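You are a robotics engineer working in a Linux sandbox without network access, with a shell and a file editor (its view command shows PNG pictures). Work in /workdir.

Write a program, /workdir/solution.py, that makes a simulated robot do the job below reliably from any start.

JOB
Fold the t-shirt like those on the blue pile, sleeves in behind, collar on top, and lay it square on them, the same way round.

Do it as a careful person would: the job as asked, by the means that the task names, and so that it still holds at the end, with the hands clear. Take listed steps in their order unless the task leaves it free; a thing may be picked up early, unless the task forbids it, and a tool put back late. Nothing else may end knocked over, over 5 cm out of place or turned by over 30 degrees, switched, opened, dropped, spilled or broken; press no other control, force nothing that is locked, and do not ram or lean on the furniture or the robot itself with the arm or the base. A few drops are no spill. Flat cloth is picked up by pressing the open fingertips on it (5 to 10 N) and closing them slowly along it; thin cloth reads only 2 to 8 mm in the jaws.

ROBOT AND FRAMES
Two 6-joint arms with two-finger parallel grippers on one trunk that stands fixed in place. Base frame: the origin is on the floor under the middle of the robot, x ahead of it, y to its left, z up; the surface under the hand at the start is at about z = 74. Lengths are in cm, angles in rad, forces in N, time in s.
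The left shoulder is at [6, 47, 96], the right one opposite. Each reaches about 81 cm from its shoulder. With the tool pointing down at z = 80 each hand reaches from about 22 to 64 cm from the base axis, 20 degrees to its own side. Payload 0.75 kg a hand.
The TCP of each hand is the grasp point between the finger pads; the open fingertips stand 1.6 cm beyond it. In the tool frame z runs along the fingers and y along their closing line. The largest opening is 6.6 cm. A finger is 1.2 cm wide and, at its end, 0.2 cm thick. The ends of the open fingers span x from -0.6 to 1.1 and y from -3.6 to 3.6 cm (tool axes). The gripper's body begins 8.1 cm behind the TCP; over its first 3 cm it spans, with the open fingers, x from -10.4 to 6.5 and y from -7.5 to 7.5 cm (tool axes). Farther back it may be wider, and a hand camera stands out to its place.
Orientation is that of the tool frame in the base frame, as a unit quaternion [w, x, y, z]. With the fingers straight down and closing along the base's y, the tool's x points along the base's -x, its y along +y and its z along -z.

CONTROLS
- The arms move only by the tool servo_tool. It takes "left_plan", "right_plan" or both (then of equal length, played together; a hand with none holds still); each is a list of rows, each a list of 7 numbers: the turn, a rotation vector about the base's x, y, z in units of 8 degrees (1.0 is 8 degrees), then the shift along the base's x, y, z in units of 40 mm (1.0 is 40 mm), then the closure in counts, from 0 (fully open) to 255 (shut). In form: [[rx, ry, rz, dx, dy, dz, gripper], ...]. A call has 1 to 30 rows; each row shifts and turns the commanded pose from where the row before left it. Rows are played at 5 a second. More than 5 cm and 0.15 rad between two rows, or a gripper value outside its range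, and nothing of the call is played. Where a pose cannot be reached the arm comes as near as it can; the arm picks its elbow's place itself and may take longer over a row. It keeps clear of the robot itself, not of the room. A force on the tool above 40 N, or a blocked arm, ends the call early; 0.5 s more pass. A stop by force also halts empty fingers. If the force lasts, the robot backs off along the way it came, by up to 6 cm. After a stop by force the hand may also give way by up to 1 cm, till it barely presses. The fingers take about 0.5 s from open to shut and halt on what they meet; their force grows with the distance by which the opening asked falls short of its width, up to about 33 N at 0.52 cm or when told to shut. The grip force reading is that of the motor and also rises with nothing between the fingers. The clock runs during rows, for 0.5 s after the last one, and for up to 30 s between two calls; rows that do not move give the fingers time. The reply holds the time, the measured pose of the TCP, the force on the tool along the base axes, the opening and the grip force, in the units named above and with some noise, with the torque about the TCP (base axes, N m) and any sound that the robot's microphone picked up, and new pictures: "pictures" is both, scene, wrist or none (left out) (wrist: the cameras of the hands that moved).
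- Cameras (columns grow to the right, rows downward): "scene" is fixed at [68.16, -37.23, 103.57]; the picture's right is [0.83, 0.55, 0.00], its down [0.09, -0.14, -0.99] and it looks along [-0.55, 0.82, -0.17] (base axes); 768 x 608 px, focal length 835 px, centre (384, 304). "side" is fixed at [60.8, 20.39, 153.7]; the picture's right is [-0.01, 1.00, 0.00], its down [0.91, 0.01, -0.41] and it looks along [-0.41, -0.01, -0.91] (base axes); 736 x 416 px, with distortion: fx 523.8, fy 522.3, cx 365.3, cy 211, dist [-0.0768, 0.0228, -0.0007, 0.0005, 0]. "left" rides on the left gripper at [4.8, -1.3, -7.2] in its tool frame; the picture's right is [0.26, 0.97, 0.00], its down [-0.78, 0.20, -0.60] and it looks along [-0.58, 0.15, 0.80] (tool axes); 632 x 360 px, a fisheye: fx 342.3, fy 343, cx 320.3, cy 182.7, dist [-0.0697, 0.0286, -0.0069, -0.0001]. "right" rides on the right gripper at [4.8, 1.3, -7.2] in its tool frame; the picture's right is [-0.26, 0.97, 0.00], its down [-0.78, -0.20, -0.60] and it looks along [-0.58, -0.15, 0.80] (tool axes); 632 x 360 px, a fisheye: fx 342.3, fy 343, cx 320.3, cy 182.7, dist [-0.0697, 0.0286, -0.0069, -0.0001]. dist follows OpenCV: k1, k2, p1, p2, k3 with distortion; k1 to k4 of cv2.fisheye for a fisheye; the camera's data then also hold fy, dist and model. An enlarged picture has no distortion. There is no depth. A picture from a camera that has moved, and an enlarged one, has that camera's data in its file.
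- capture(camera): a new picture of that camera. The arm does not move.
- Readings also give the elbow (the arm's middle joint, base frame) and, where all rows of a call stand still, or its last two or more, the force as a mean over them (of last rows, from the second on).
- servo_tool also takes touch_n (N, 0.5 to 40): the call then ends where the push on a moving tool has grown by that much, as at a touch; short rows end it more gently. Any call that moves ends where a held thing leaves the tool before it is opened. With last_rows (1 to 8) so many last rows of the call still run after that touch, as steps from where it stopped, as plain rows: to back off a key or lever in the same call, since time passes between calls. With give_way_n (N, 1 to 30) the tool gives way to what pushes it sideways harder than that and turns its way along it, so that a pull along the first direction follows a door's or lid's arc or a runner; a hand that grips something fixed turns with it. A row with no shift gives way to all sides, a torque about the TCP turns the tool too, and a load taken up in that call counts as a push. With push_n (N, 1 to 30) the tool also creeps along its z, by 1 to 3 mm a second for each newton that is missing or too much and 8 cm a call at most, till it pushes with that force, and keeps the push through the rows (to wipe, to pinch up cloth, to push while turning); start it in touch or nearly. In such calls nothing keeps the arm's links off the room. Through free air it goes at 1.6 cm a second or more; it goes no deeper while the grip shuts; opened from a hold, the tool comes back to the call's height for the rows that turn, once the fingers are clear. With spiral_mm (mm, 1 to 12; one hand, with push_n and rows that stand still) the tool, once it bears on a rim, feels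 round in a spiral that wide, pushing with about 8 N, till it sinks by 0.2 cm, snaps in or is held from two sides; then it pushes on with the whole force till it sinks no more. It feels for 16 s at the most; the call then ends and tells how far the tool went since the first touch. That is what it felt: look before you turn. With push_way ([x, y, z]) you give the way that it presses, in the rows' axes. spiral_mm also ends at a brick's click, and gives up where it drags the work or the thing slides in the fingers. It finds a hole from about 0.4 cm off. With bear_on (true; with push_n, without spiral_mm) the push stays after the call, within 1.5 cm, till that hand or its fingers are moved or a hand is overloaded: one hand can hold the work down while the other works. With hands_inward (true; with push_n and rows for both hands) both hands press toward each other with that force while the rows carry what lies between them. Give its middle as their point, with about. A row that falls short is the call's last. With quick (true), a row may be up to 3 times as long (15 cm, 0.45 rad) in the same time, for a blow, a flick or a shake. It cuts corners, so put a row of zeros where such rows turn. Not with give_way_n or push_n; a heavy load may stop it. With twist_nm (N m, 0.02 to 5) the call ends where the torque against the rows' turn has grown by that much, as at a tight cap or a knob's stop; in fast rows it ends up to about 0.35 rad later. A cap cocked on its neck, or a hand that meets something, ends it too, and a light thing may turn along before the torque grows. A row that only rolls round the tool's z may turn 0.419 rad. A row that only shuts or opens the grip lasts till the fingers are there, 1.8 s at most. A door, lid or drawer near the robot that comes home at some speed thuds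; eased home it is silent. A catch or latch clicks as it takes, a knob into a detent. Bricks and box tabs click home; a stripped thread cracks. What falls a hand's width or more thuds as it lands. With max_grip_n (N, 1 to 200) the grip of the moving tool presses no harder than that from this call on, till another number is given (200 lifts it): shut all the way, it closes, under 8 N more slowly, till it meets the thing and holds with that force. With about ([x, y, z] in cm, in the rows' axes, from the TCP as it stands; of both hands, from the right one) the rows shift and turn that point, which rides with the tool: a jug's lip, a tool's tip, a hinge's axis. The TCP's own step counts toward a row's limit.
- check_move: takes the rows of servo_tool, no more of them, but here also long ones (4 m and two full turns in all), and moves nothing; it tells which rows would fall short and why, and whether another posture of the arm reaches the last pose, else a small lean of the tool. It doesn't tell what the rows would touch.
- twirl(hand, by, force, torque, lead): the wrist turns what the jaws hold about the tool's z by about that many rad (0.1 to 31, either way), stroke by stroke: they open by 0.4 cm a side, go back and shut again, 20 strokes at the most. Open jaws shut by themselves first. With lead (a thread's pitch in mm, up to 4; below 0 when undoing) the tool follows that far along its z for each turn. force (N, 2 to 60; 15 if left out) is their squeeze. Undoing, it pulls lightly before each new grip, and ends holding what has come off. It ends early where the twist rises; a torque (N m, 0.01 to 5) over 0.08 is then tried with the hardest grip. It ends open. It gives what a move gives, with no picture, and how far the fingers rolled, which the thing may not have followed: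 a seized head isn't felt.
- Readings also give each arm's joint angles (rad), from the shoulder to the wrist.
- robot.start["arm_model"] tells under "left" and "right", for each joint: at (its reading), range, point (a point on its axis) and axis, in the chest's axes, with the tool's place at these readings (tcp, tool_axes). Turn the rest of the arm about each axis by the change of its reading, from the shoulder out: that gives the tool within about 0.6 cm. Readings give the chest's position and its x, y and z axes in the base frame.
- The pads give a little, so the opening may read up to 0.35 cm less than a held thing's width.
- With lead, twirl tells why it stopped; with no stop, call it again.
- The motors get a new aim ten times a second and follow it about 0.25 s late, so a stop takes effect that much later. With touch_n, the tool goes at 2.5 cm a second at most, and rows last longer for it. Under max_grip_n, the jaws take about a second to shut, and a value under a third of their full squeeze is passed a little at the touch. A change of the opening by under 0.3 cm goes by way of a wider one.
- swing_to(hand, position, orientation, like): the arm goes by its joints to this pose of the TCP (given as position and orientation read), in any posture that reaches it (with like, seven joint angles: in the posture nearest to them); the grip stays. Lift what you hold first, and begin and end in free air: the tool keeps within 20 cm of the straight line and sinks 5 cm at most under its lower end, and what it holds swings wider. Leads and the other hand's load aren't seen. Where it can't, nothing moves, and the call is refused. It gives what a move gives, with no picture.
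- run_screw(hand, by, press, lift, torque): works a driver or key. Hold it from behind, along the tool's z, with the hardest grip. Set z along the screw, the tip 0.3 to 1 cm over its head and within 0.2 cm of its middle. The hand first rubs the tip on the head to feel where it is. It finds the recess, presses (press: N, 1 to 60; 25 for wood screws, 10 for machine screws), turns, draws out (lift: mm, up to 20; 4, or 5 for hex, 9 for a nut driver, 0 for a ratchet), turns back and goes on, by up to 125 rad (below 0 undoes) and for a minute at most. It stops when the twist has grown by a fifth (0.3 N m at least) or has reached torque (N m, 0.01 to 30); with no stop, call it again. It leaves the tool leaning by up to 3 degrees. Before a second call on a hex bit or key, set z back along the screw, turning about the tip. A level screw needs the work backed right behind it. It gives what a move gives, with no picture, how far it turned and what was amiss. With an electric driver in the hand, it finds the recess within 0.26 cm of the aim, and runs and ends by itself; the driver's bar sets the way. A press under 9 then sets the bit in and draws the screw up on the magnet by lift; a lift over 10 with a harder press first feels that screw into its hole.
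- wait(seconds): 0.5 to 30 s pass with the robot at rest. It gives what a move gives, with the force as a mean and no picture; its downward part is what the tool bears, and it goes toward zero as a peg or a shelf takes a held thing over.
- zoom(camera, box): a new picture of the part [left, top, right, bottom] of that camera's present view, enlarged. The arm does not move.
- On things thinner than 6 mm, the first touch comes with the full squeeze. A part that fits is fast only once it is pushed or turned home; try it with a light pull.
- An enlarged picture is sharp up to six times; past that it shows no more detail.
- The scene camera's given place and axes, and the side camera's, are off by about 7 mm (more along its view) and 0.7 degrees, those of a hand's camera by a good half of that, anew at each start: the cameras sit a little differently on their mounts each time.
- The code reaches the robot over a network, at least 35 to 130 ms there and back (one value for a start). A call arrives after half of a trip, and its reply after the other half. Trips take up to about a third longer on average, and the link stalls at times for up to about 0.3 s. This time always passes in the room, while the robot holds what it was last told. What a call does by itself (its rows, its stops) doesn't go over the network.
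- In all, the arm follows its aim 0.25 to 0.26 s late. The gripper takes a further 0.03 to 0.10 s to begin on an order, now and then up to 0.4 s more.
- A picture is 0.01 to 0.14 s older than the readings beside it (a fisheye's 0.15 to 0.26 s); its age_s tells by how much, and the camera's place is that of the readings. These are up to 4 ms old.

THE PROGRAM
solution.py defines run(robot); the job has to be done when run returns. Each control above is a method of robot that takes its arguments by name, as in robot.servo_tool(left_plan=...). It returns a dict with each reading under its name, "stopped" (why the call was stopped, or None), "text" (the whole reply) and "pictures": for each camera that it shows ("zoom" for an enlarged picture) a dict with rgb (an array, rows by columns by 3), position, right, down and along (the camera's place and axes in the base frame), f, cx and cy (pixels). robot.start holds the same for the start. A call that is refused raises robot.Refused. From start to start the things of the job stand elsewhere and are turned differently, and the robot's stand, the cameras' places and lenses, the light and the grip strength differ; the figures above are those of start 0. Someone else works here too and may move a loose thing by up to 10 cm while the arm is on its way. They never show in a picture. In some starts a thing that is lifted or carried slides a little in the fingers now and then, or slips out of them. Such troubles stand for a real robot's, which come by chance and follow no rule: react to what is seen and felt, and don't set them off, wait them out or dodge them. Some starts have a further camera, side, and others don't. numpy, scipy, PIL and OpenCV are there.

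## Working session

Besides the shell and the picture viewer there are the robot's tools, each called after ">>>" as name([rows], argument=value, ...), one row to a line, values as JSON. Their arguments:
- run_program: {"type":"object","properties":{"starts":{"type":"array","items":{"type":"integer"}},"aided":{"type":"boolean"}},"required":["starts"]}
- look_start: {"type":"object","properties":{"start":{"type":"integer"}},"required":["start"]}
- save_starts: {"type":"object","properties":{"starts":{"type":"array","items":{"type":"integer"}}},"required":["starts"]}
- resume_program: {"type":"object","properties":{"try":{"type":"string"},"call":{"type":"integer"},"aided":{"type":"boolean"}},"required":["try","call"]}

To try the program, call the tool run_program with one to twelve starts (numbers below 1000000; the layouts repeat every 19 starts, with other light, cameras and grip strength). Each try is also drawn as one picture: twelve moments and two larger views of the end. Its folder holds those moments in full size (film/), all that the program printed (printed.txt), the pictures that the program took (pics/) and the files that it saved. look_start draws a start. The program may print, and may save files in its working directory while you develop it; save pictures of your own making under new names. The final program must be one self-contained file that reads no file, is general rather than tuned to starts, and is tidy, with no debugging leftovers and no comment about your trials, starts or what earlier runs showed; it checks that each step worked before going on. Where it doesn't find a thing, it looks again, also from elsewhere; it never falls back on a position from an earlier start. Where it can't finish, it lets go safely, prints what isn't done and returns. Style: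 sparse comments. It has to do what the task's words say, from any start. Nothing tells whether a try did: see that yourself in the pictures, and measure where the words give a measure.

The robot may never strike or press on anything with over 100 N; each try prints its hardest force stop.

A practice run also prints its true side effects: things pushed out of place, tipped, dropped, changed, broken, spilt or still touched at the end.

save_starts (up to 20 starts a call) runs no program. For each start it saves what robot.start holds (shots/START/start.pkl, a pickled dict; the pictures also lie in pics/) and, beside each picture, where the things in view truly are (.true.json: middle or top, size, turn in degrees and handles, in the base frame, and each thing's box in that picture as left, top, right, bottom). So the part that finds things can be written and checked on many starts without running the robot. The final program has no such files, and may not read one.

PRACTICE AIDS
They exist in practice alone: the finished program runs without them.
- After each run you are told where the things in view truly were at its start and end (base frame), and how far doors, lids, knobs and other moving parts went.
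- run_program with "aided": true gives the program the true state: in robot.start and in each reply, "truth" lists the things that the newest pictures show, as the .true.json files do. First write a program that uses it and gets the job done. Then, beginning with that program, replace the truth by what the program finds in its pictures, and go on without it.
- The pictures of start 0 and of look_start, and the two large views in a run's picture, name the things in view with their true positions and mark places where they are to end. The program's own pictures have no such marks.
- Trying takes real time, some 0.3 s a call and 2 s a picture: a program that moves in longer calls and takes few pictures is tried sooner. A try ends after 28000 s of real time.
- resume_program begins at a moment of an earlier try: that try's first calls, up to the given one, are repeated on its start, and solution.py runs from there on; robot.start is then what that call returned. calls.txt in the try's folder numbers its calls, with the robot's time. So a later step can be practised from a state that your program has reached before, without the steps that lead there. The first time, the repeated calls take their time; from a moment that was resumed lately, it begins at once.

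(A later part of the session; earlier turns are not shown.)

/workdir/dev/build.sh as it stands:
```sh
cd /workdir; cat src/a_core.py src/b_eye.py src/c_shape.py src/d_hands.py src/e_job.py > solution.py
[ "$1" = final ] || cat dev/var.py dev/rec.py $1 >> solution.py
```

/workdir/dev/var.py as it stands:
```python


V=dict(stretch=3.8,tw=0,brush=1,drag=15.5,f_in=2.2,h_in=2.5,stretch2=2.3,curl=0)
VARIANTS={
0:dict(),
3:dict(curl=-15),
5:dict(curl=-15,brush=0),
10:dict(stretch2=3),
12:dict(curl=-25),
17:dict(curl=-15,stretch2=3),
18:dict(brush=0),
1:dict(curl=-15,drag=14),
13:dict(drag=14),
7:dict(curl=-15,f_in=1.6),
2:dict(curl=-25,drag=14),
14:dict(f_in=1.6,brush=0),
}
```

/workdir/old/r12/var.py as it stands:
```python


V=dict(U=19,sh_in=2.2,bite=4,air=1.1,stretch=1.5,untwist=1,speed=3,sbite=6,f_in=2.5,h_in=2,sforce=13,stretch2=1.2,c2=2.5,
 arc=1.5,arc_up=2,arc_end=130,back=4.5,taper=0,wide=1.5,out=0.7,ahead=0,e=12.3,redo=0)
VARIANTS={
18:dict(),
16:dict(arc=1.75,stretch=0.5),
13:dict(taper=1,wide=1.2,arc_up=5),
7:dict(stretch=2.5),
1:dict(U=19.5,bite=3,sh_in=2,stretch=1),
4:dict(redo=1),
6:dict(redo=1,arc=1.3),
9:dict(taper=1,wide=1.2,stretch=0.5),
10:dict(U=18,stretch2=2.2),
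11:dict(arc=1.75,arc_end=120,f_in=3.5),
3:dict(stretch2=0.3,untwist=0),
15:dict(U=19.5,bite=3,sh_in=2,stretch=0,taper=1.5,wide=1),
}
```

```bash
cd /workdir && sh dev/build.sh && python -c "import solution" && mkdir -p old/r14 && cp src/* dev/var.py old/r14/
```

```text
(no output)
```

>>> run_program(starts=[57,60,62,67,69,74,75,58,70,64,59,71], aided=true)

```text
start 57: the program ran to its end; ended at 211 s after 186 calls; force stops 0; side effects: none; picture: runs/014_start57/film.png
truly, at the start (base frame, cm): blue work t-shirt middle [47.1, 19.2, 74.7], its own corners (two of the hem, then the upper outer ends) [[48.1, 29.9, 76.7], [31.4, 47.8, 74.2], [40.4, 10.3, 77.1], [58.8, -0.5, 76.2]], the middle of its top edge [42.9, -10.5, 74.2], 67% lying open
truly, at the end (base frame, cm): blue work t-shirt middle [42.6, -39.8, 79.1], its own corners (two of the hem, then the upper outer ends) [[58.3, -36.5, 78.3], [53.2, -45.6, 78.1], [45.0, -36.9, 78.2], [46.2, -41.6, 78.4]], the middle of its top edge [60.9, -41.7, 78.1], 30% lying open; folded blue t-shirt middle [45.3, -39.9, 76.9], turned -101.0 degrees
truly, parts that move: mailer left inner wall turns from 90 (shut) to 0 (open) degrees: -0 at the start, -0 to -0 on the way, -0 at the end; mailer left wall top turns from 90 (shut) to 0 (open) degrees: -0 at the start, -0 to -0 on the way, -0 at the end; mailer left outer wall turns from 90 (shut) to 0 (open) degrees: -0 at the start, -0 to -0 on the way, -0 at the end; mailer left front ear turns from 90 (shut) to 0 (open) degrees: -0 at the start, -0 to -0 on the way, -0 at the end; mailer left back ear turns from 90 (shut) to 0 (open) degrees: 0 at the start, 0 to 0 on the way, 0 at the end; mailer front wall turns from 90 (shut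) to 0 (open) degrees: 0 at the start, 0 to 0 on the way, 0 at the end; mailer left lid wing turns from 90 (shut) to 0 (open) degrees: 0 at the start, 0 to 0 on the way, 0 at the end

start 60: the program ran to its end; ended at 201 s after 174 calls; force stops 0; side effects: none; picture: runs/014_start60/film.png
truly, at the start (base frame, cm): blue work t-shirt middle [51.9, 12.0, 74.7], its own corners (two of the hem, then the upper outer ends) [[50.5, 22.6, 76.7], [30.2, 36.4, 74.2], [47.4, 1.9, 77.1], [67.8, -4.5, 76.2]], the middle of its top edge [54.6, -17.9, 74.2], 67% lying open
truly, at the end (base frame, cm): blue work t-shirt middle [39.0, -43.6, 79.0], its own corners (two of the hem, then the upper outer ends) [[54.6, -39.5, 78.1], [48.8, -44.4, 78.3], [40.3, -41.3, 78.0], [42.7, -45.9, 80.0]], the middle of its top edge [57.8, -45.9, 78.1], 30% lying open; folded blue t-shirt middle [42.1, -44.2, 76.9], turned -97.0 degrees
truly, parts that move: mailer left inner wall turns from 90 (shut) to 0 (open) degrees: -0 at the start, -0 to -0 on the way, -0 at the end; mailer left wall top turns from 90 (shut) to 0 (open) degrees: -0 at the start, -0 to -0 on the way, -0 at the end; mailer left outer wall turns from 90 (shut) to 0 (open) degrees: -0 at the start, -0 to -0 on the way, -0 at the end; mailer left front ear turns from 90 (shut) to 0 (open) degrees: -0 at the start, -0 to -0 on the way, -0 at the end

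start 62: the program ran to its end; ended at 84 s after 86 calls; force stops 0; side effects: none; picture: runs/014_start62/film.png
truly, at the start (base frame, cm): blue work t-shirt middle [47.9, 11.4, 74.7], its own corners (two of the hem, then the upper outer ends) [[49.0, 22.1, 76.7], [32.5, 40.2, 74.2], [41.1, 2.6, 77.1], [59.4, -8.5, 76.2]], the middle of its top edge [43.3, -18.3, 74.2], 67% lying open
truly, at the end (base frame, cm): blue work t-shirt middle [48.5, 5.9, 74.6], its own corners (two of the hem, then the upper outer ends) [[49.0, 16.7, 76.6], [29.2, 38.3, 74.2], [20.0, -7.5, 77.1], [66.1, -10.5, 76.1]], the middle of its top edge [52.2, -22.8, 74.2], 79% lying open; folded blue t-shirt middle [44.9, -42.0, 76.9], turned -105.0 degrees
Not done: folding the shirt onto the pile; a place that is needed lies out of reach.

start 67: the program ran to its end; ended at 75 s after 78 calls; force stops 0; side effects: none; picture: runs/014_start67/film.png
truly, at the start (base frame, cm): blue work t-shirt middle [44.3, 10.7, 74.7], its own corners (two of the hem, then the upper outer ends) [[43.9, 21.4, 76.7], [25.1, 37.2, 74.2], [38.8, 1.1, 77.1], [58.4, -7.3, 76.2]], the middle of its top edge [43.9, -19.3, 74.2], 67% lying open; folded blue t-shirt middle [40.2, -42.9, 76.9], turned -90.0 degrees; folded blue t-shirt middle [40.7, -43.7, 74.9], turned -93.0 degrees
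truly, at the end (base frame, cm): blue work t-shirt middle [44.7, 6.1, 74.6], its own corners (two of the hem, then the upper outer ends) [[44.1, 16.7, 76.6], [22.8, 35.4, 74.2], [20.9, -8.1, 76.3], [63.9, -8.3, 76.1]], the middle of its top edge [51.3, -21.9, 74.2], 77% lying open; folded blue t-shirt middle [40.2, -42.9, 76.9], turned -90.0 degrees
Not done: folding the shirt onto the pile; a place that is needed lies out of reach.

start 69: the program ran to its end; ended at 245 s after 191 calls; force stops 0; side effects: none; picture: runs/014_start69/film.png
truly, at the start (base frame, cm): blue work t-shirt middle [47.5, 13.4, 74.7], its own corners (two of the hem, then the upper outer ends) [[49.2, 24.0, 76.7], [33.7, 43.1, 74.2], [40.2, 5.0, 77.1], [57.9, -7.0, 76.2]], the middle of its top edge [41.3, -16.0, 74.2], 68% lying open
truly, at the end (base frame, cm): blue work t-shirt middle [46.4, 22.2, 75.5], its own corners (two of the hem, then the upper outer ends) [[31.0, 12.7, 74.5], [32.3, 41.8, 74.7], [47.2, 44.0, 76.6], [46.7, 12.2, 74.9]], the middle of its top edge [29.2, 19.6, 75.4], 36% lying open; folded blue t-shirt middle [46.4, -47.2, 76.9], turned -90.0 degrees
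truly, parts that move: mailer left inner wall turns from 90 (shut) to 0 (open) degrees: -0 at the start, -0 to -0 on the way, -0 at the end; mailer left wall top turns from 90 (shut) to 0 (open) degrees: -0 at the start, -0 to -0 on the way, -0 at the end; mailer left outer wall turns from 90 (shut) to 0 (open) degrees: -0 at the start, -0 to -0 on the way, -0 at the end; mailer left front ear turns from 90 (shut) to 0 (open) degrees: -0 at the start, -0 to -0 on the way, -0 at the end; mailer left back ear turns from 90 (shut) to 0 (open) degrees: 0 at the start, 0 to 0 on the way, 0 at the end; mailer left lid wing turns from 90 (shut) to 0 (open) degrees: 0 at the start, 0 to 0 on the way, 0 at the end; mailer back wall turns from 90 (shut) to 0 (open) degrees: -0 at the start, -0 to -0 on the way, -0 at the end; mailer lid turns from 90 (shut) to 0 (open) degrees: -0 at the start, -0 to -0 on the way, -0 at the end
Not done: folding the shirt onto the pile; a place that is needed lies out of reach.

start 74: the program ran to its end; ended at 223 s after 189 calls; force stops 0; side effects: none; picture: runs/014_start74/film.png
truly, at the start (base frame, cm): blue work t-shirt middle [47.7, 14.4, 74.7], its own corners (two of the hem, then the upper outer ends) [[49.4, 25.0, 76.7], [33.9, 44.1, 74.2], [40.4, 6.0, 77.1], [58.1, -6.0, 76.2]], the middle of its top edge [41.5, -15.0, 74.2], 67% lying open
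truly, at the end (base frame, cm): blue work t-shirt middle [41.6, -45.2, 79.0], its own corners (two of the hem, then the upper outer ends) [[55.6, -36.2, 78.1], [56.9, -44.5, 78.4], [43.0, -45.0, 78.0], [39.0, -41.7, 80.2]], the middle of its top edge [58.3, -41.1, 78.4], 29% lying open
truly, parts that move: mailer left inner wall turns from 90 (shut) to 0 (open) degrees: -0 at the start, -0 to -0 on the way, -0 at the end; mailer left wall top turns from 90 (shut) to 0 (open) degrees: -0 at the start, -0 to -0 on the way, -0 at the end; mailer left outer wall turns from 90 (shut) to 0 (open) degrees: -0 at the start, -0 to -0 on the way, -0 at the end; mailer left front ear turns from 90 (shut) to 0 (open) degrees: -0 at the start, -0 to -0 on the way, -0 at the end

start 75: the program ran to its end; ended at 206 s after 182 calls; force stops 0; side effects: none; picture: runs/014_start75/film.png
truly, at the start (base frame, cm): blue work t-shirt middle [47.7, 16.0, 74.7], its own corners (two of the hem, then the upper outer ends) [[47.0, 26.7, 76.7], [27.5, 41.7, 74.2], [42.6, 6.2, 77.1], [62.6, -1.5, 76.2]], the middle of its top edge [48.5, -14.0, 74.2], 67% lying open
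truly, at the end (base frame, cm): blue work t-shirt middle [41.1, -39.6, 79.1], its own corners (two of the hem, then the upper outer ends) [[55.8, -32.0, 78.1], [53.8, -40.2, 78.1], [43.0, -38.1, 78.0], [38.6, -35.7, 79.7]], the middle of its top edge [58.6, -37.7, 78.1], 30% lying open
truly, parts that move: mailer left inner wall turns from 90 (shut) to 0 (open) degrees: -0 at the start, -0 to -0 on the way, -0 at the end; mailer left wall top turns from 90 (shut) to 0 (open) degrees: -0 at the start, -0 to -0 on the way, -0 at the end; mailer left outer wall turns from 90 (shut) to 0 (open) degrees: -0 at the start, -0 to -0 on the way, -0 at the end; mailer left front ear turns from 90 (shut) to 0 (open) degrees: -0 at the start, -0 to -0 on the way, -0 at the end; mailer front wall turns from 90 (shut) to 0 (open) degrees: 0 at the start, 0 to 0 on the way, 0 at the end; mailer left back ear turns from 90 (shut) to 0 (open) degrees: 0 at the start, 0 to 0 on the way, 0 at the end

start 58: the program ran to its end; ended at 209 s after 183 calls; force stops 0; side effects: none; picture: runs/014_start58/film.png
truly, at the start (base frame, cm): blue work t-shirt middle [51.6, 13.2, 74.7], its own corners (two of the hem, then the upper outer ends) [[51.1, 23.9, 76.7], [31.9, 39.3, 74.2], [46.3, 3.5, 77.1], [66.1, -4.6, 76.2]], the middle of its top edge [51.7, -16.8, 74.2], 67% lying open
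truly, at the end (base frame, cm): blue work t-shirt middle [48.4, -41.3, 79.2], its own corners (two of the hem, then the upper outer ends) [[65.2, -33.6, 78.1], [59.5, -41.9, 79.1], [48.8, -40.6, 78.0], [47.7, -41.4, 79.8]], the middle of its top edge [66.5, -43.9, 78.1], 30% lying open; folded blue t-shirt middle [51.4, -40.9, 76.9], turned -99.0 degrees
truly, parts that move: mailer left inner wall turns from 90 (shut) to 0 (open) degrees: -0 at the start, -0 to -0 on the way, -0 at the end; mailer left front ear turns from 90 (shut) to 0 (open) degrees: -0 at the start, -0 to -0 on the way, -0 at the end; mailer left lid wing turns from 90 (shut) to 0 (open) degrees: 0 at the start, 0 to 0 on the way, 0 at the end; mailer left wall top turns from 90 (shut) to 0 (open) degrees: -0 at the start, -0 to -0 on the way, -0 at the end; mailer left back ear turns from 90 (shut) to 0 (open) degrees: 0 at the start, 0 to 0 on the way, 0 at the end

start 70: the program ran to its end; ended at 258 s after 227 calls; force stops 0; side effects: none; picture: runs/014_start70/film.png
truly, at the start (base frame, cm): blue work t-shirt middle [45.2, 13.7, 74.7], its own corners (two of the hem, then the upper outer ends) [[44.3, 24.4, 76.7], [24.6, 39.0, 74.2], [40.3, 3.8, 77.1], [60.4, -3.5, 76.2]], the middle of its top edge [46.6, -16.3, 74.2], 67% lying open
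truly, at the end (base frame, cm): blue work t-shirt middle [43.3, -43.6, 79.1], its own corners (two of the hem, then the upper outer ends) [[59.4, -35.5, 78.1], [56.3, -45.0, 78.1], [43.8, -41.3, 78.0], [48.8, -43.2, 80.2]], the middle of its top edge [60.7, -43.3, 78.4], 29% lying open
truly, parts that move: mailer left inner wall turns from 90 (shut) to 0 (open) degrees: -0 at the start, -0 to -0 on the way, -0 at the end; mailer left wall top turns from 90 (shut) to 0 (open) degrees: -0 at the start, -0 to -0 on the way, -0 at the end; mailer left outer wall turns from 90 (shut) to 0 (open) degrees: -0 at the start, -0 to -0 on the way, -0 at the end; mailer left front ear turns from 90 (shut) to 0 (open) degrees: -0 at the start, -0 to -0 on the way, -0 at the end

start 64: the program ran to its end; ended at 216 s after 183 calls; force stops 0; side effects: none; picture: runs/014_start64/film.png
truly, at the start (base frame, cm): blue work t-shirt middle [46.6, 12.0, 74.7], its own corners (two of the hem, then the upper outer ends) [[48.1, 22.6, 76.7], [32.3, 41.4, 74.2], [39.5, 3.5, 77.1], [57.4, -8.2, 76.2]], the middle of its top edge [41.0, -17.5, 74.2], 67% lying open
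truly, at the end (base frame, cm): blue work t-shirt middle [48.1, -44.1, 79.1], its own corners (two of the hem, then the upper outer ends) [[63.1, -40.2, 78.8], [60.8, -50.8, 78.1], [52.4, -41.7, 78.0], [51.4, -45.4, 78.6]], the middle of its top edge [65.2, -45.4, 78.4], 29% lying open; folded blue t-shirt middle [48.7, -43.8, 76.9], turned -97.0 degrees
truly, parts that move: mailer left inner wall turns from 90 (shut) to 0 (open) degrees: -0 at the start, -0 to -0 on the way, -0 at the end; mailer left wall top turns from 90 (shut) to 0 (open) degrees: -0 at the start, -0 to -0 on the way, -0 at the end; mailer left outer wall turns from 90 (shut) to 0 (open) degrees: -0 at the start, -0 to -0 on the way, -0 at the end; mailer left front ear turns from 90 (shut) to 0 (open) degrees: -0 at the start, -0 to -0 on the way, -0 at the end; mailer left back ear turns from 90 (shut) to 0 (open) degrees: 0 at the start, 0 to 0 on the way, 0 at the end

start 59: the program ran to its end; ended at 189 s after 159 calls; force stops 0; side effects: none; picture: runs/014_start59/film.png
truly, at the start (base frame, cm): blue work t-shirt middle [47.2, 14.1, 74.7], its own corners (two of the hem, then the upper outer ends) [[46.3, 24.8, 76.7], [26.6, 39.4, 74.2], [42.3, 4.2, 77.1], [62.4, -3.1, 76.2]], the middle of its top edge [48.6, -15.9, 74.2], 67% lying open; folded blue t-shirt middle [50.6, -40.5, 76.9], turned -81.0 degrees; folded blue t-shirt middle [51.0, -40.3, 74.9], turned -83.0 degrees
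truly, at the end (base frame, cm): blue work t-shirt middle [44.5, 24.4, 75.1], its own corners (two of the hem, then the upper outer ends) [[28.0, 10.0, 74.2], [33.2, 46.4, 74.2], [45.0, 42.3, 74.5], [42.9, 1.0, 74.1]], the middle of its top edge [27.0, 23.1, 74.5], 41% lying open
truly, parts that move: mailer left inner wall turns from 90 (shut) to 0 (open) degrees: -0 at the start, -0 to -0 on the way, -0 at the end
Not done: folding the shirt onto the pile; a place that is needed lies out of reach.

start 71: the program ran to its end; ended at 217 s after 192 calls; force stops 0; side effects: none; picture: runs/014_start71/film.png
truly, at the start (base frame, cm): blue work t-shirt middle [49.1, 14.0, 74.7], its own corners (two of the hem, then the upper outer ends) [[50.0, 24.7, 76.7], [33.3, 42.6, 74.2], [42.4, 5.1, 77.1], [60.9, -5.7, 76.2]], the middle of its top edge [45.0, -15.8, 74.2], 67% lying open
truly, at the end (base frame, cm): blue work t-shirt middle [43.3, -44.7, 79.0], its own corners (two of the hem, then the upper outer ends) [[58.7, -38.5, 78.1], [54.3, -47.4, 78.0], [46.1, -41.6, 78.0], [46.9, -47.2, 79.8]], the middle of its top edge [61.5, -44.3, 78.1], 30% lying open; folded blue t-shirt middle [47.2, -44.8, 76.9], turned -89.0 degrees
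truly, parts that move: mailer left inner wall turns from 90 (shut) to 0 (open) degrees: -0 at the start, -0 to -0 on the way, -0 at the end; mailer left wall top turns from 90 (shut) to 0 (open) degrees: -0 at the start, -0 to -0 on the way, -0 at the end; mailer left outer wall turns from 90 (shut) to 0 (open) degrees: -0 at the start, -0 to -0 on the way, -0 at the end; mailer left back ear turns from 90 (shut) to 0 (open) degrees: 0 at the start, 0 to 0 on the way, 0 at the end; mailer left front ear turns from 90 (shut) to 0 (open) degrees: -0 at the start, -0 to -0 on the way, -0 at the end; mailer left lid wing turns from 90 (shut) to 0 (open) degrees: 0 at the start, 0 to 0 on the way, 0 at the end; mailer back wall turns from 90 (shut) to 0 (open) degrees: -0 at the start, -0 to -0 on the way, -0 at the end
```

```bash
cd /workdir; cat dev/sum.sh; python dev/final.py 14 | grep end; for s in 62 67 69 59; do echo == $s; grep -n -B6 -A2 "TROUBLE.*\(drag\|carry\|bar._t\|level._t\|take\|approach\|rise\)" runs/014_start$s/out.txt | grep -v "    T \|   P[01]" | cut -c1-200 | tail -22; done
```

```text
cd /workdir
for d in $(ls -d runs/$(printf %03d $1)_*); do echo "== ${d#*start} $(head -1 $d/out.txt | sed 's/ wall.*//') $(cat $d/printed.txt | grep -i 'not done')"; grep 'SHOULDER\|HALF\|TROUBLE\|STOP\|NOTE' $d/out.txt | cut -c1-170 | tr -s ' '; grep 'shut t=\|carry t=' $d/out.txt | sed 's/.*\.\([a-z]\)[a-z]* t=[^ ]* \([lr]\) p=.*op=/\1\2/;s/0\././' | tr '\n' ' '; echo; done
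  57  end (13.6,15.7) (-16.4,13.7) (-18.8,-13.7) (13.9,-13.5) neck (15.7,1.2) z0.2 top 5.3 own (12.1,5.8) (8.8,-4.1) (-0.9,2.9) (1.2,-1.5) P0 2.8/2 P1 2.1/2
  58  end (13.3,13.6) (-18.8,12.9) (-18.1,-15.7) (14.9,-13.9) neck (15.4,-0.6) z0.2 top 4.2 own (12.5,9.4) (8.2,0.3) (-2.6,-0.1) (-3.6,-1.1) P0 1.7/1 P1 1.5/2
  60  end (14.1,14.9) (-18.2,14.2) (-19.7,-13.4) (15.3,-12.6) neck (15.8,0.2) z0.2 top 4.8 own (11.8,6.2) (6.7,0.6) (-2.1,2.7) (0.8,-1.6) P0 1.4/1 P1 0.6/1
  64  end (16.8,12.7) (-15.8,13.9) (-15.5,-13.5) (16.1,-13.9) neck (16.6,0.4) z0.5 top 4.3 own (13.9,5.3) (12.9,-5.5) (3.4,2.5) (2.9,-1.3) P0 1.7/4 P1 1.8/5
  70  end (15.6,13.4) (-15.4,14.5) (-17.2,-14.0) (15.1,-14.5) neck (16.0,-1.0) z0.5 top 4.8 own (15.1,6.8) (11.5,-2.5) (-0.8,1.8) (4.1,-0.3) P0 1.4/2 P1 0.5/4
  71  end (13.4,14.2) (-18.2,15.1) (-20.4,-13.7) (13.2,-13.4) neck (14.3,0.3) z0.2 top 3.6 own (11.6,6.1) (7.1,-2.7) (-1.0,3.2) (-0.3,-2.4) P0 2.0/3 P1 0.8/3
  74  end (13.9,14.6) (-17.2,15.5) (-17.2,-12.8) (15.1,-12.7) neck (15.3,0.6) z0.5 top 4.7 own (14.0,6.1) (13.0,-2.3) (-0.5,1.1) (-3.5,5.4) P0 0.5/1 P1 0.4/3
  75  end (13.5,14.7) (-17.6,13.9) (-18.3,-13.9) (14.9,-13.5) neck (15.4,0.5) z0.2 top 4.1 own (13.3,6.5) (10.3,-1.4) (-0.2,2.0) (-4.2,5.0) P0 1.9/3 P1 0.6/5
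== 62
36-54 take_shoulders.bare_shoulder.open_sleeve t=55/566 l p=[ 22.3 -10.1  10. ] yaw=4 ln=5 err=[-0.1  0.5 -0.8] F=[-3.  9. -1.] op=2.98
37-55 take_shoulders.bare_shoulder.open_sleeve.rise t=56/590 l p=[ 22.5 -10.8  21. ] yaw=5 ln=14 err=[ 0.2  0.2 -1.8] F=[ 3. -9.  1.] op=2.98
40-MAP 4 take_shoulders.bare_shoulder.look_at_shoulder.find.shirt
41-   seen take_shoulders.bare_shoulder.look_at_shoulder.find.shirt (49.7-1.9j) ang -84.4 score 0.96
42:   TROUBLE take_shoulders.bare_shoulder.look_at_shoulder.find._t ('a shoulder is not to be seen',)
43-MAP 5 take_shoulders.bare_shoulder.look_at_shoulder.find.shirt
44-   seen take_shoulders.bare_shoulder.look_at_shoulder.find.shirt (49.8-2j) ang -84.4 score 0.96
45-   tip (7.5-1.1j) extent 21.8 43.6
46-   SHOULDER left [22.5 -8.1j 18.4-17.6j 17.1-19.9j 16.2-21.6j]
47:   TROUBLE take_shoulders.take.on_cloth.level._t ('a place that is needed lies out of reach',)
48-68 let_go t=69/823 r p=[ 69.9 -15.6   1.3] yaw=73 ln=37 err=[-0.7 -0.2 -1.5] F=[ 4.  2. -1.] op=3.94
--
52-MAP 6 find.<lambda>.shirt
53-   seen find.<lambda>.shirt (50.2-1.9j) ang -84.4 score 0.97
54-MAP 7 take_shoulders.bare_shoulder.look_at_shoulder.find.shirt
55-   seen take_shoulders.bare_shoulder.look_at_shoulder.find.shirt (49.6-2j) ang -85.2 score 0.95
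56-   tip (7.4-1.2j) extent 22.1 43.7
57-   SHOULDER left [22.5 -7.7j 18.5-17.2j 17.5-19.5j 16.3-21.2j]
58:   TROUBLE take_shoulders.take.on_cloth.level._t ('a place that is needed lies out of reach',)
== 67
36-53 take_shoulders.bare_shoulder.open_sleeve.rise t=54/533 l p=[ 22.3 -12.1  19.9] yaw=-3 ln=14 err=[-0.1  0.1 -2.1] F=[ 0. -3. -1.] op=3.05
38-MAP 4 take_shoulders.bare_shoulder.look_at_shoulder.find.shirt
39-   seen take_shoulders.bare_shoulder.look_at_shoulder.find.shirt (47.3-1.7j) ang -78.8 score 0.95
40-   tip (8.4-0.5j) extent 20.9 43.9
41-   SHOULDER left [21.4 -7.9j 16.7-17.4j 15.9-19.7j 14.9-21.4j]
42:   TROUBLE take_shoulders.take.on_cloth.level._t ('a place that is needed lies out of reach',)
43-60 let_go t=61/684 r p=[ 68.9 -13.5   1.4] yaw=70 ln=37 err=[-0.5 -0.6 -1.6] F=[ 9.  6. -2.] op=4.0
--
47-MAP 5 find.<lambda>.shirt
48-   seen find.<lambda>.shirt (47.4-1.4j) ang -78.8 score 0.97
49-MAP 6 take_shoulders.bare_shoulder.look_at_shoulder.find.shirt
50-   seen take_shoulders.bare_shoulder.look_at_shoulder.find.shirt (47.4-1.6j) ang -79.6 score 0.96
51-   tip (9-0.6j) extent 21.6 43.0
52-   SHOULDER left [21.6 -7.7j 17.2-17.2j 16.2-19.5j 15.5-21.2j]
53:   TROUBLE take_shoulders.take.on_cloth.level._t ('a place that is needed lies out of reach',)
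== 69
104-139 fold_sides.take_side.pinch.shut t=162/1557 l p=[57.6  8.5  0.7] yaw=-182 ln=17 err=[ 0.2 -0.4  1.3] F=[-7.  6. 12.] op=0.83
105-139 fold_sides.take_side.pinch.shut t=162/1557 r p=[32.4 11.3  0.9] yaw=9 ln=29 err=[0.6 0.4 1.9] F=[ 1.  4. 11.] op=0.78
107-142 fold_sides.carry t=163/1596 l p=[58.2  9.9  9.6] yaw=-184 ln=17 err=[-0.7  0.1 -2.9] F=[-1. -0. -3.] op=0.7
108-142 fold_sides.carry t=163/1596 r p=[32.1 13.1 10.7] yaw=10 ln=28 err=[ 0.7 -0.8 -2. ] F=[ 2.  1. -4.] op=0.73
110:   TROUBLE fold_sides.carry.bar.leaning._t ('a place that is needed lies out of reach',)
111:   TROUBLE fold_sides.carry.bar.leaning._t ('a place that is needed lies out of reach',)
112:   TROUBLE fold_sides.carry.bar.leaning._t ('a place that is needed lies out of reach',)
113:   TROUBLE fold_sides.carry.bar.leaning._t ('a place that is needed lies out of reach',)
114:   TROUBLE fold_sides.carry.bar.leaning._t ('a place that is needed lies out of reach',)
115:   TROUBLE fold_sides.carry.bar.leaning._t ('a place that is needed lies out of reach',)
116:   TROUBLE fold_sides.carry.bar.leaning._t ('a place that is needed lies out of reach',)
117:   TROUBLE fold_sides.carry.bar.leaning._t ('a place that is needed lies out of reach',)
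118:   TROUBLE fold_sides.carry.bar._t ('a place that is needed lies out of reach',)
119-145 _run_code.<module>.run.run.let_go t=165/1631 l p=[58.5 10.1 11.1] yaw=-183 ln=17 err=[-0.4  0.3 -2.4] F=[-0.  0. -3.] op=4.0
120-145 _run_code.<module>.run.run.let_go t=165/1631 r p=[31.4 13.4 11.5] yaw=11 ln=28 err=[-0.  -0.5 -2.1] F=[ 0.  1. -3.] op=4.06
== 59
106-136 fold_sides.take_side.pinch.shut t=156/1389 l p=[57.1  8.7  0.4] yaw=-181 ln=15 err=[0.7 0.3 1.4] F=[ 0.  1. 13.] op=0.6
107-136 fold_sides.take_side.pinch.shut t=156/1389 r p=[31.9 10.8  1.4] yaw=12 ln=29 err=[0.2 0.2 1.4] F=[ 3.  8. 10.] op=0.77
109-139 fold_sides.carry t=158/1421 l p=[57.6 10.8  9.7] yaw=-180 ln=12 err=[-0.7  0.3 -2.7] F=[ 1. -1. -4.] op=0.5
110-139 fold_sides.carry t=158/1421 r p=[31.4 12.  10.1] yaw=19 ln=29 err=[ 0.1 -0.8 -2.3] F=[ 2.  4. -3.] op=0.72
112:   TROUBLE fold_sides.carry.bar.leaning._t ('a place that is needed lies out of reach',)
113:   TROUBLE fold_sides.carry.bar.leaning._t ('a place that is needed lies out of reach',)
114:   TROUBLE fold_sides.carry.bar.leaning._t ('a place that is needed lies out of reach',)
115:   TROUBLE fold_sides.carry.bar.leaning._t ('a place that is needed lies out of reach',)
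116:   TROUBLE fold_sides.carry.bar.leaning._t ('a place that is needed lies out of reach',)
117:   TROUBLE fold_sides.carry.bar.leaning._t ('a place that is needed lies out of reach',)
118:   TROUBLE fold_sides.carry.bar.leaning._t ('a place that is needed lies out of reach',)
119:   TROUBLE fold_sides.carry.bar.leaning._t ('a place that is needed lies out of reach',)
120:   TROUBLE fold_sides.carry.bar._t ('a place that is needed lies out of reach',)
121-142 _run_code.<module>.run.run.let_go t=159/1444 l p=[58.  10.8 11.7] yaw=-180 ln=13 err=[-0.3  0.3 -1.7] F=[-2.  2. -1.] op=4.03
122-142 _run_code.<module>.run.run.let_go t=159/1444 r p=[31.2 12.1 11.1] yaw=19 ln=29 err=[-0.  -0.7 -2.2] F=[-0.  0. -4.] op=4.06
```

```bash
cd /workdir && grep -h MAP runs/014_start57/out.txt; cat dev/pick.py; python dev/pick.py 14 all '.*grow.*#0' 4 1.6 20,76,-52,4 /tmp/p14.png
```

```text
MAP 1 find_things
MAP 2 take_shoulders.look_at_shoulder.find.shirt
MAP 3 take_shoulders.bare_shoulder.look_at_shoulder.find.shirt
MAP 4 take_shoulders.bare_shoulder.look_at_shoulder.find.shirt
MAP 5 look_at_half.find.follow.top_shirt
MAP 6 slide.find.follow.top_shirt
MAP 7 slide.find.follow.top_shirt
MAP 8 look_at_half.find.follow.top_shirt
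MAP 9 grow.find.top_shirt
MAP 10 put_pile_back.slide.find.follow.top_shirt
MAP 11 put_pile_back.slide.find.follow.top_shirt
import sys,cv2,glob,numpy as np,os,re
# usage: run starts 'tag#index,...' cols scale crop : picks maps by their tag in out.txt
run=int(sys.argv[1]); cols=int(sys.argv[4]); sc=float(sys.argv[5]); ims=[]
x0,x1,y0,y1=map(int,sys.argv[6].split(',')) if len(sys.argv)>6 else (16,84,-40,60)
D={d.split('start')[1]:d for d in glob.glob('runs/%03d_*'%run)}
S=sys.argv[2].split(',') if sys.argv[2]!='all' else sorted(D,key=lambda s:int(s.split('_')[0]))
for s in S:
    L=[l.split() for l in open(D[s]+'/out.txt') if l.startswith('MAP')]
    for k in sys.argv[3].split(','):
        tag,i=k.split('#'); c=[l[1] for l in L if re.fullmatch(tag,l[2] if len(l)>2 else '')]
        try: n=c[int(i)]
        except IndexError: continue
        im=cv2.imread(D[s]+'/map%s.jpg'%n)[(90-x1)*5:(90-x0)*5,(66-y1)*5:(66-y0)*5]; im=cv2.resize(im,None,fx=sc,fy=sc,interpolation=cv2.INTER_AREA if sc<1 else cv2.INTER_CUBIC); cv2.putText(im,f'{s}:{n}',(4,14),0,.5,(0,0,255),1); ims.append(im)
while len(ims)%cols: ims.append(ims[0]*0)
cv2.imwrite(sys.argv[7] if len(sys.argv)>7 else 'pics/o.png',np.vstack([np.hstack(ims[i:i+cols]) for i in range(0,len(ims),cols)]))
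```

View /tmp/p14.png

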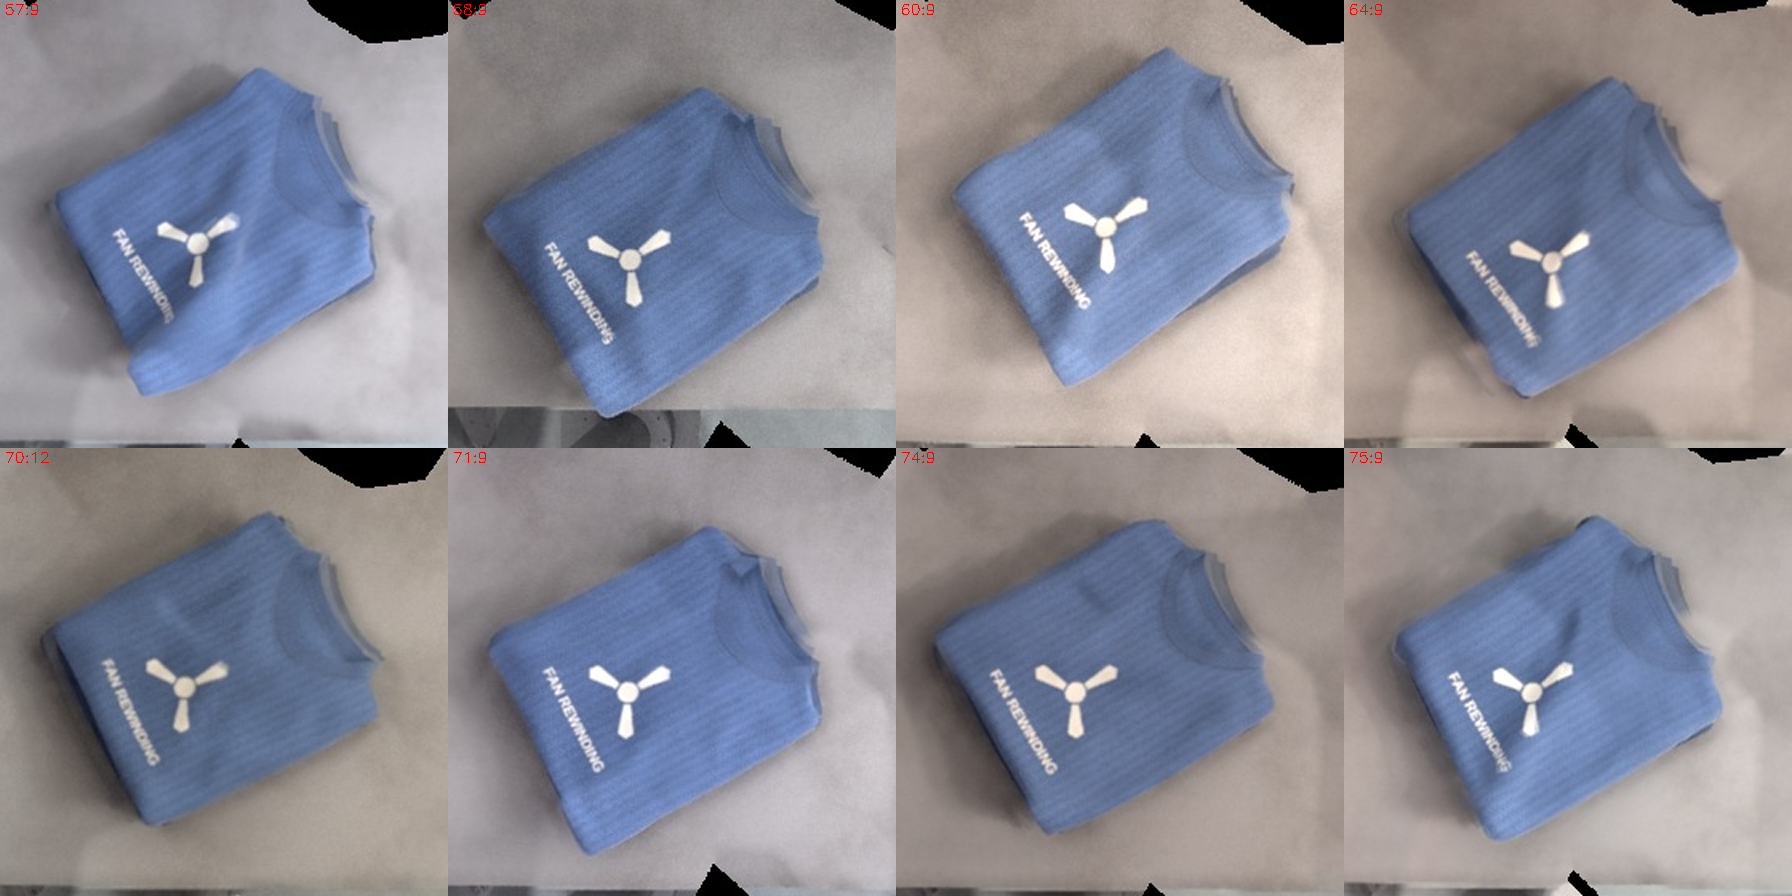

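```bash
cd /workdir && python dev/pick.py 14 all 'look_at_half.*#0' 5 1.3 18,68,-8,54 /tmp/h14.png; grep -H "HALF" runs/014_*/out.txt | sed 's/runs.014_start//;s/.out.txt//' | awk 'NR%2==0' | cut -c1-170
```

```text
57:   HALF below 13.1 skew -2.9 print -0.8 axis -0.2 collar [22.7+7.6j 21.8-7.6j] emblem -0.6j hems [16.9+21.1j 17.1-22.9j]
58:   HALF below 13.4 skew -1.9 print 0.8 axis -0.7 collar [21. +7.5j 22.1-7.5j] emblem -0.4j hems [17.5+17.9j 15.2-25.4j]
59:   HALF below 12.1 skew -3.4 print -0.8 axis -2.0 collar [22.2+7.4j 22.5-7.4j] emblem -0.7j hems [18.7+17.7j 16.4-23.4j]
60:   HALF below 14.2 skew -4.2 print -0.8 axis -2.0 collar [22. +7.5j 22.1-7.5j] emblem -0.8j hems [15.4+22.j  14.4-23.4j]
64:   HALF below 12.3 skew -4.9 print -2.3 axis -2.0 collar [21.3+8.j 21.4-8.j] emblem -0.9j hems [15.+20.7j 18.-20.3j]
69:   HALF below 13.5 skew -1.9 print 0.8 axis 0.5 collar [22.1+7.8j 20.9-7.8j] emblem -0.3j hems [15.7+21.j  15.8-21.2j]
70:   HALF below 12.4 skew -1.1 print -2.3 axis -0.7 collar [21.9+7.6j 21.7-7.6j] emblem -0.2j hems [18.5+23.j  17.1-20.5j]
71:   HALF below 13.5 skew -0.1 print -3.7 axis -4.1 collar [21.4+7.4j 21.7-7.4j] emblem -0j hems [15.1+22.j  16.5-22.6j]
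74:   HALF below 11.9 skew -2.4 print -2.3 axis -2.1 collar [22.2+7.5j 22.1-7.5j] emblem -0.5j hems [19.1+22.2j 18.5-23.1j]
75:   HALF below 12.7 skew 1.9 print -3.7 axis -2.6 collar [21.3+7.3j 21.7-7.3j] emblem 0.4j hems [18.5+23.3j 15.1-17.2j]
```

View /tmp/h14.png

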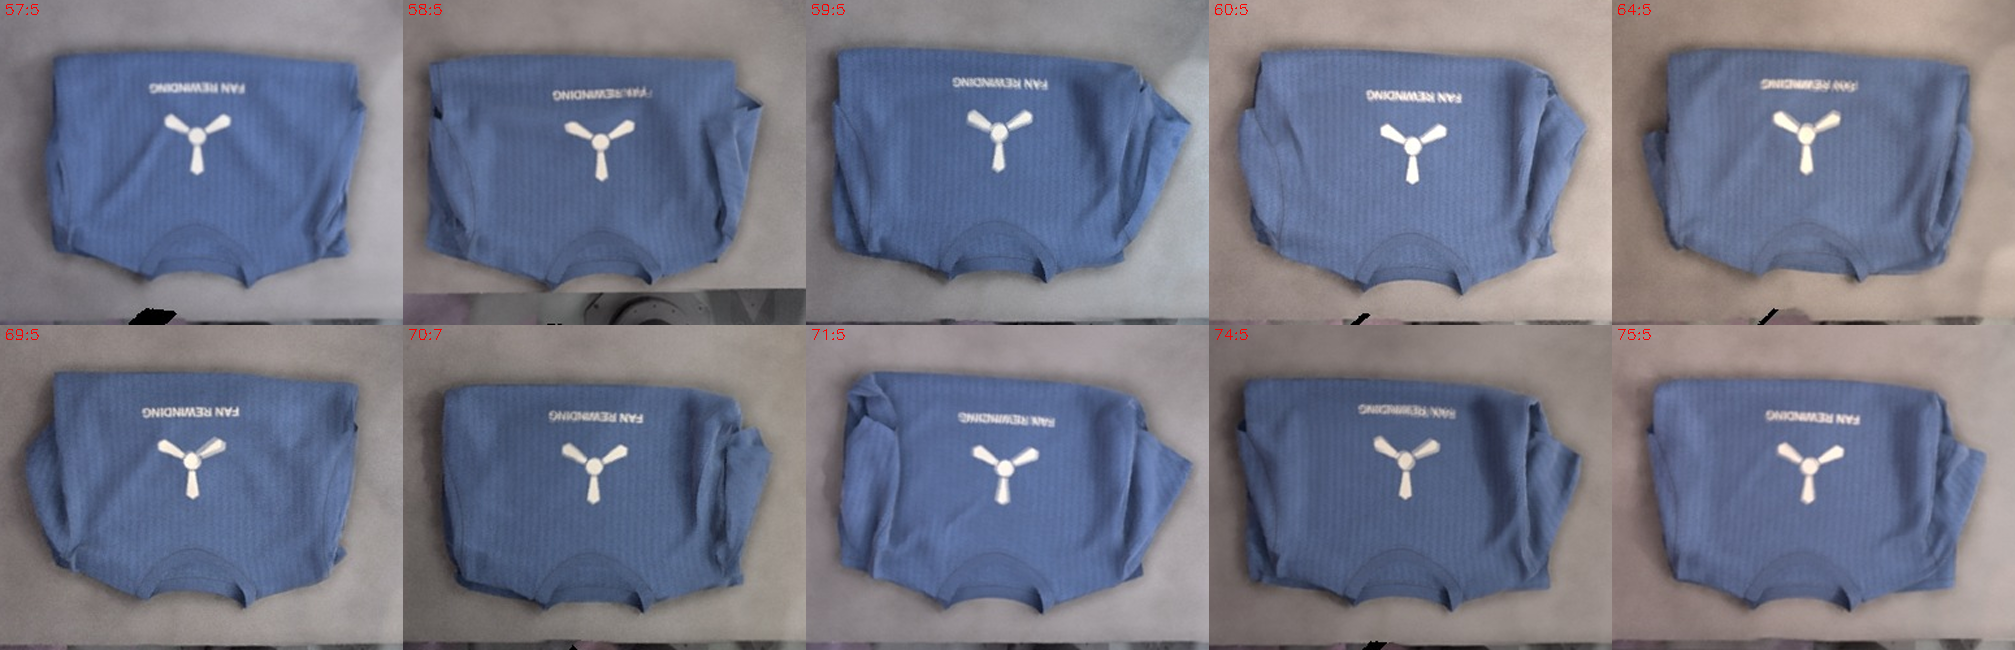

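```bash
cd /workdir && for d in runs/013_* runs/014_*; do if grep -q "drag t=.* r p" $d/out.txt; then echo "== $d $(head -1 $d/out.txt | cut -c1-10)"; grep "seen find_things (\|seen take_sh\|shut t=.*\|drag t=\|SHOULDER\|tip " $d/out.txt | grep -v "take_side" | sed 's/take_shoulders\.//;s/look_at_shoulder.find.shirt//;s/err=.*op/op/;s/t=[0-9/]* //' | tr -s ' ' | cut -c1-100 | head -12; fi; done 2>/dev/null | tail -110
```

```text
47 open_sleeve.shut l p=[42.5 0.6 0.6] yaw=5 ln=0 op=0.24
 seen look_at_shoulder.shirt (49.5+1.9j) ang -82.8
 SHOULDER left [22.8 -7.9j 18.7-17.j 17.7-19.j 16.4-21.j ]
66 take.pinch.shut l p=[ 32.4 -15.7 0.2] yaw=87 ln=29 op=0.31
184 fold_sides.pinch.shut l p=[58.7 8.5 0.4] yaw=-183 ln=20 op=0.67
184 fold_sides.pinch.shut r p=[34.9 11.7 0.8] yaw=16 ln=29 op=0.72
== runs/013_start52 layout 14 
 SHOULDER right [23.6 +7.3j 19.3+17.j 18.5+19.j 17.4+21.j ]
29 take.pinch.shut r p=[ 65.3 -11.9 0.6] yaw=33 ln=30 op=0.21
33 take.pinch.shut r p=[ 65.5 -11.7 0.6] yaw=33 ln=30 op=0.32
35 drag r p=[ 68.8 -11.8 1.5] yaw=29 ln=40 op=0.32
 seen look_at_shoulder.shirt (50+4.5j) ang -92.0
 tip (2-6.9j) extent 22.8 44.1
47 open_sleeve.shut l p=[42.9 2.6 1.5] yaw=-4 ln=3 op=0.24
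 seen look_at_shoulder.shirt (50+4.2j) ang -90.4
 SHOULDER left [23. -8.1j 19.1-17.j 18.3-19.j 17.5-21.j ]
65 take.pinch.shut l p=[ 30.6 -12.2 0.2] yaw=72 ln=17 op=0.49
183 fold_sides.pinch.shut l p=[58. 7.6 0.7] yaw=-184 ln=21 op=0.8
183 fold_sides.pinch.shut r p=[35.8 10.3 0.4] yaw=7 ln=27 op=0.59
== runs/014_start57 layout 0 {
 seen find_things (45.5+11.5j) ang -96.8 score 0.00
 seen (45.5+11.5j) ang -97.5 score 0.97
 SHOULDER right [23.8 +7.8j 19.4+17.3j 18.5+19.6j 17.7+21.3j]
37 take.pinch.shut r p=[63.3 -6.7 0.7] yaw=64 ln=42 op=0.27
39 drag r p=[ 69. -11.3 1.1] yaw=65 ln=43 op=0.27
 seen bare_shoulder. (50.5+6.3j) ang -92.3 score 0.97
 tip (1.1-7.2j) extent 23.0 44.4
49 bare_shoulder.open_sleeve.shut l p=[43.3 5.5 1.5] yaw=0 ln=2 op=0.23
 seen bare_shoulder. (50.1+4.7j) ang -87.0 score 0.95
 tip None extent 22.0 43.9
 SHOULDER left [22.6 -8.4j 18.2-17.9j 17.3-20.2j 16.6-21.9j]
66 take.pinch.shut l p=[ 31. -12. 0.6] yaw=81 ln=17 op=0.27
== runs/014_start62 layout 5 {
 seen find_things (46.2+3.6j) ang -97.2 score 0.00
 seen (46.2+3.8j) ang -97.9 score 1.00
 SHOULDER right [23.8 +7.7j 19.5+17.2j 18.5+19.5j 17.5+21.2j]
37 take.pinch.shut r p=[ 64. -14.6 -0. ] yaw=70 ln=26 op=0.37
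39 drag r p=[ 70. -15.4 1.8] yaw=73 ln=38 op=0.34
 seen bare_shoulder. (51.1+0.4j) ang -89.7 score 0.98
 tip (1.1-7.2j) extent 23.0 44.2
51 bare_shoulder.open_sleeve.shut l p=[43.9 -0.8 1. ] yaw=2 ln=5 op=0.26
 seen bare_shoulder. (49.7-1.9j) ang -84.4 score 0.96
 seen bare_shoulder. (49.8-2j) ang -84.4 score 0.96
 tip (7.5-1.1j) extent 21.8 43.6
 SHOULDER left [22.5 -8.1j 18.4-17.6j 17.1-19.9j 16.2-21.6j]
== runs/014_start64 layout 7 {
 seen find_things (44.9+4.3j) ang -99.4 score 0.00
 seen (45.1+4.2j) ang -100.1 score 0.96
 SHOULDER right [23.4 +7.8j 18.9+17.3j 17.9+19.6j 17. +21.3j]
35 take.pinch.shut r p=[ 61.9 -14.7 0.1] yaw=78 ln=26 op=0.26
37 drag r p=[ 69.4 -15.5 1.2] yaw=79 ln=36 op=0.26
 seen bare_shoulder. (50.2+1.6j) ang -90.4 score 0.95
 tip (2.2-7.1j) extent 22.2 43.6
47 bare_shoulder.open_sleeve.shut l p=[43.1 -0.4 1.8] yaw=0 ln=2 op=0.26
 seen bare_shoulder. (50.4+1.2j) ang -88.1 score 0.95
 tip None extent 22.0 42.9
 SHOULDER left [22.5 -7.9j 19. -17.4j 18.1-19.7j 17.3-21.4j]
64 take.pinch.shut l p=[ 31.6 -15.6 0.7] yaw=83 ln=31 op=0.22
== runs/014_start67 layout 10 
 seen find_things (44+3j) ang -90.1 score 0.00
 seen (44+3j) ang -89.3 score 0.96
 SHOULDER right [23.9 +7.2j 20. +16.7j 19. +19.j 18.2+20.7j]
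37 take.pinch.shut r p=[ 63.9 -12.8 0.6] yaw=68 ln=29 op=0.43
39 drag r p=[ 68.6 -13.1 1. ] yaw=71 ln=37 op=0.3
 seen bare_shoulder. (48.3+0.7j) ang -84.1 score 0.97
 tip (1.1-7j) extent 22.6 41.8
49 bare_shoulder.open_sleeve.shut l p=[41.3 -0.5 0.4] yaw=2 ln=4 op=0.24
 seen bare_shoulder. (47.3-1.7j) ang -78.8 score 0.95
 tip (8.4-0.5j) extent 20.9 43.9
 SHOULDER left [21.4 -7.9j 16.7-17.4j 15.9-19.7j 14.9-21.4j]
 seen bare_shoulder. (47.4-1.6j) ang -79.6 score 0.96
== runs/014_start69 layout 12 
 seen find_things (45.5+5.7j) ang -100.8 score 0.00
 seen (45.4+5.8j) ang -101.6 score 0.92
 SHOULDER right [23.8 +7.9j 19.3+17.4j 18.2+19.7j 17.5+21.4j]
37 take.pinch.shut r p=[ 62.1 -13.3 0.1] yaw=79 ln=25 op=0.26
39 drag r p=[ 70.1 -13.1 1.9] yaw=82 ln=41 op=0.23
 seen bare_shoulder. (51.3+2.6j) ang -90.3 score 0.97
 tip (1.9-7.4j) extent 23.2 44.2
51 bare_shoulder.open_sleeve.shut l p=[43.8 0.2 1.2] yaw=-2 ln=4 op=0.26
 seen bare_shoulder. (50.6+0.9j) ang -86.6 score 0.94
 tip (5.1-11.8j) extent 22.3 43.5
 SHOULDER left [22.9 -8.1j 18.9-17.6j 18.2-19.9j 17.5-21.6j]
68 take.pinch.shut l p=[ 31.9 -17.3 1.1] yaw=88 ln=32 op=0.21
== runs/014_start71 layout 14 
 seen find_things (47.8+6.2j) ang -96.5 score 0.00
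 seen (47.8+6j) ang -97.3 score 0.96
 SHOULDER right [23.8 +7.8j 19.4+17.3j 18.3+19.6j 17.5+21.3j]
35 take.pinch.shut r p=[ 65.6 -11.9 0.7] yaw=45 ln=32 op=0.27
37 drag r p=[ 69.1 -12.4 1.4] yaw=40 ln=39 op=0.27
 seen bare_shoulder. (50.6+4.2j) ang -90.5 score 0.97
 tip (1.3-7.2j) extent 23.1 44.2
49 bare_shoulder.open_sleeve.shut l p=[43.3 3. 1.7] yaw=-3 ln=3 op=0.24
 seen bare_shoulder. (50.2+3.2j) ang -88.3 score 0.96
 tip None extent 22.2 43.8
 SHOULDER left [22.8 -8.1j 18.5-17.6j 17.6-19.9j 16.9-21.6j]
66 take.pinch.shut l p=[ 31.1 -13.4 0.3] yaw=74 ln=20 op=0.34
== runs/014_start74 layout 17 
 seen find_things (45.8+6.7j) ang -100.9 score 0.00
 seen (45.7+6.5j) ang -101.7 score 0.98
 SHOULDER right [23.6 +8.j 19. +17.5j 18.2+19.8j 17.2+21.5j]
33 take.pinch.shut r p=[ 62.6 -12.5 1.1] yaw=75 ln=33 op=0.31
35 drag r p=[ 69.9 -12.4 1.4] yaw=74 ln=41 op=0.29
 seen bare_shoulder. (51.1+4.4j) ang -90.4 score 0.96
 tip (0.7-7.5j) extent 23.0 44.0
47 bare_shoulder.open_sleeve.shut l p=[43.6 3.6 1.1] yaw=-1 ln=1 op=0.29
 seen bare_shoulder. (50.1+2.7j) ang -85.2 score 0.94
 tip (8.8-12.3j) extent 22.2 43.7
 SHOULDER left [22.8 -7.8j 18.7-17.3j 17.7-19.6j 16.8-21.3j]
64 take.pinch.shut l p=[ 32.4 -15.3 0.8] yaw=80 ln=31 op=0.36
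```

```bash
cd /workdir && python dev/pick.py 14 62,67,70 'find_things#0,take_sh.*#0,take_sh.*#1,take_sh.*#2,take_sh.*#3,take_sh.*#4' 6 1.0 14,80,-34,30 /tmp/a.png
```

```text
(no output)
```

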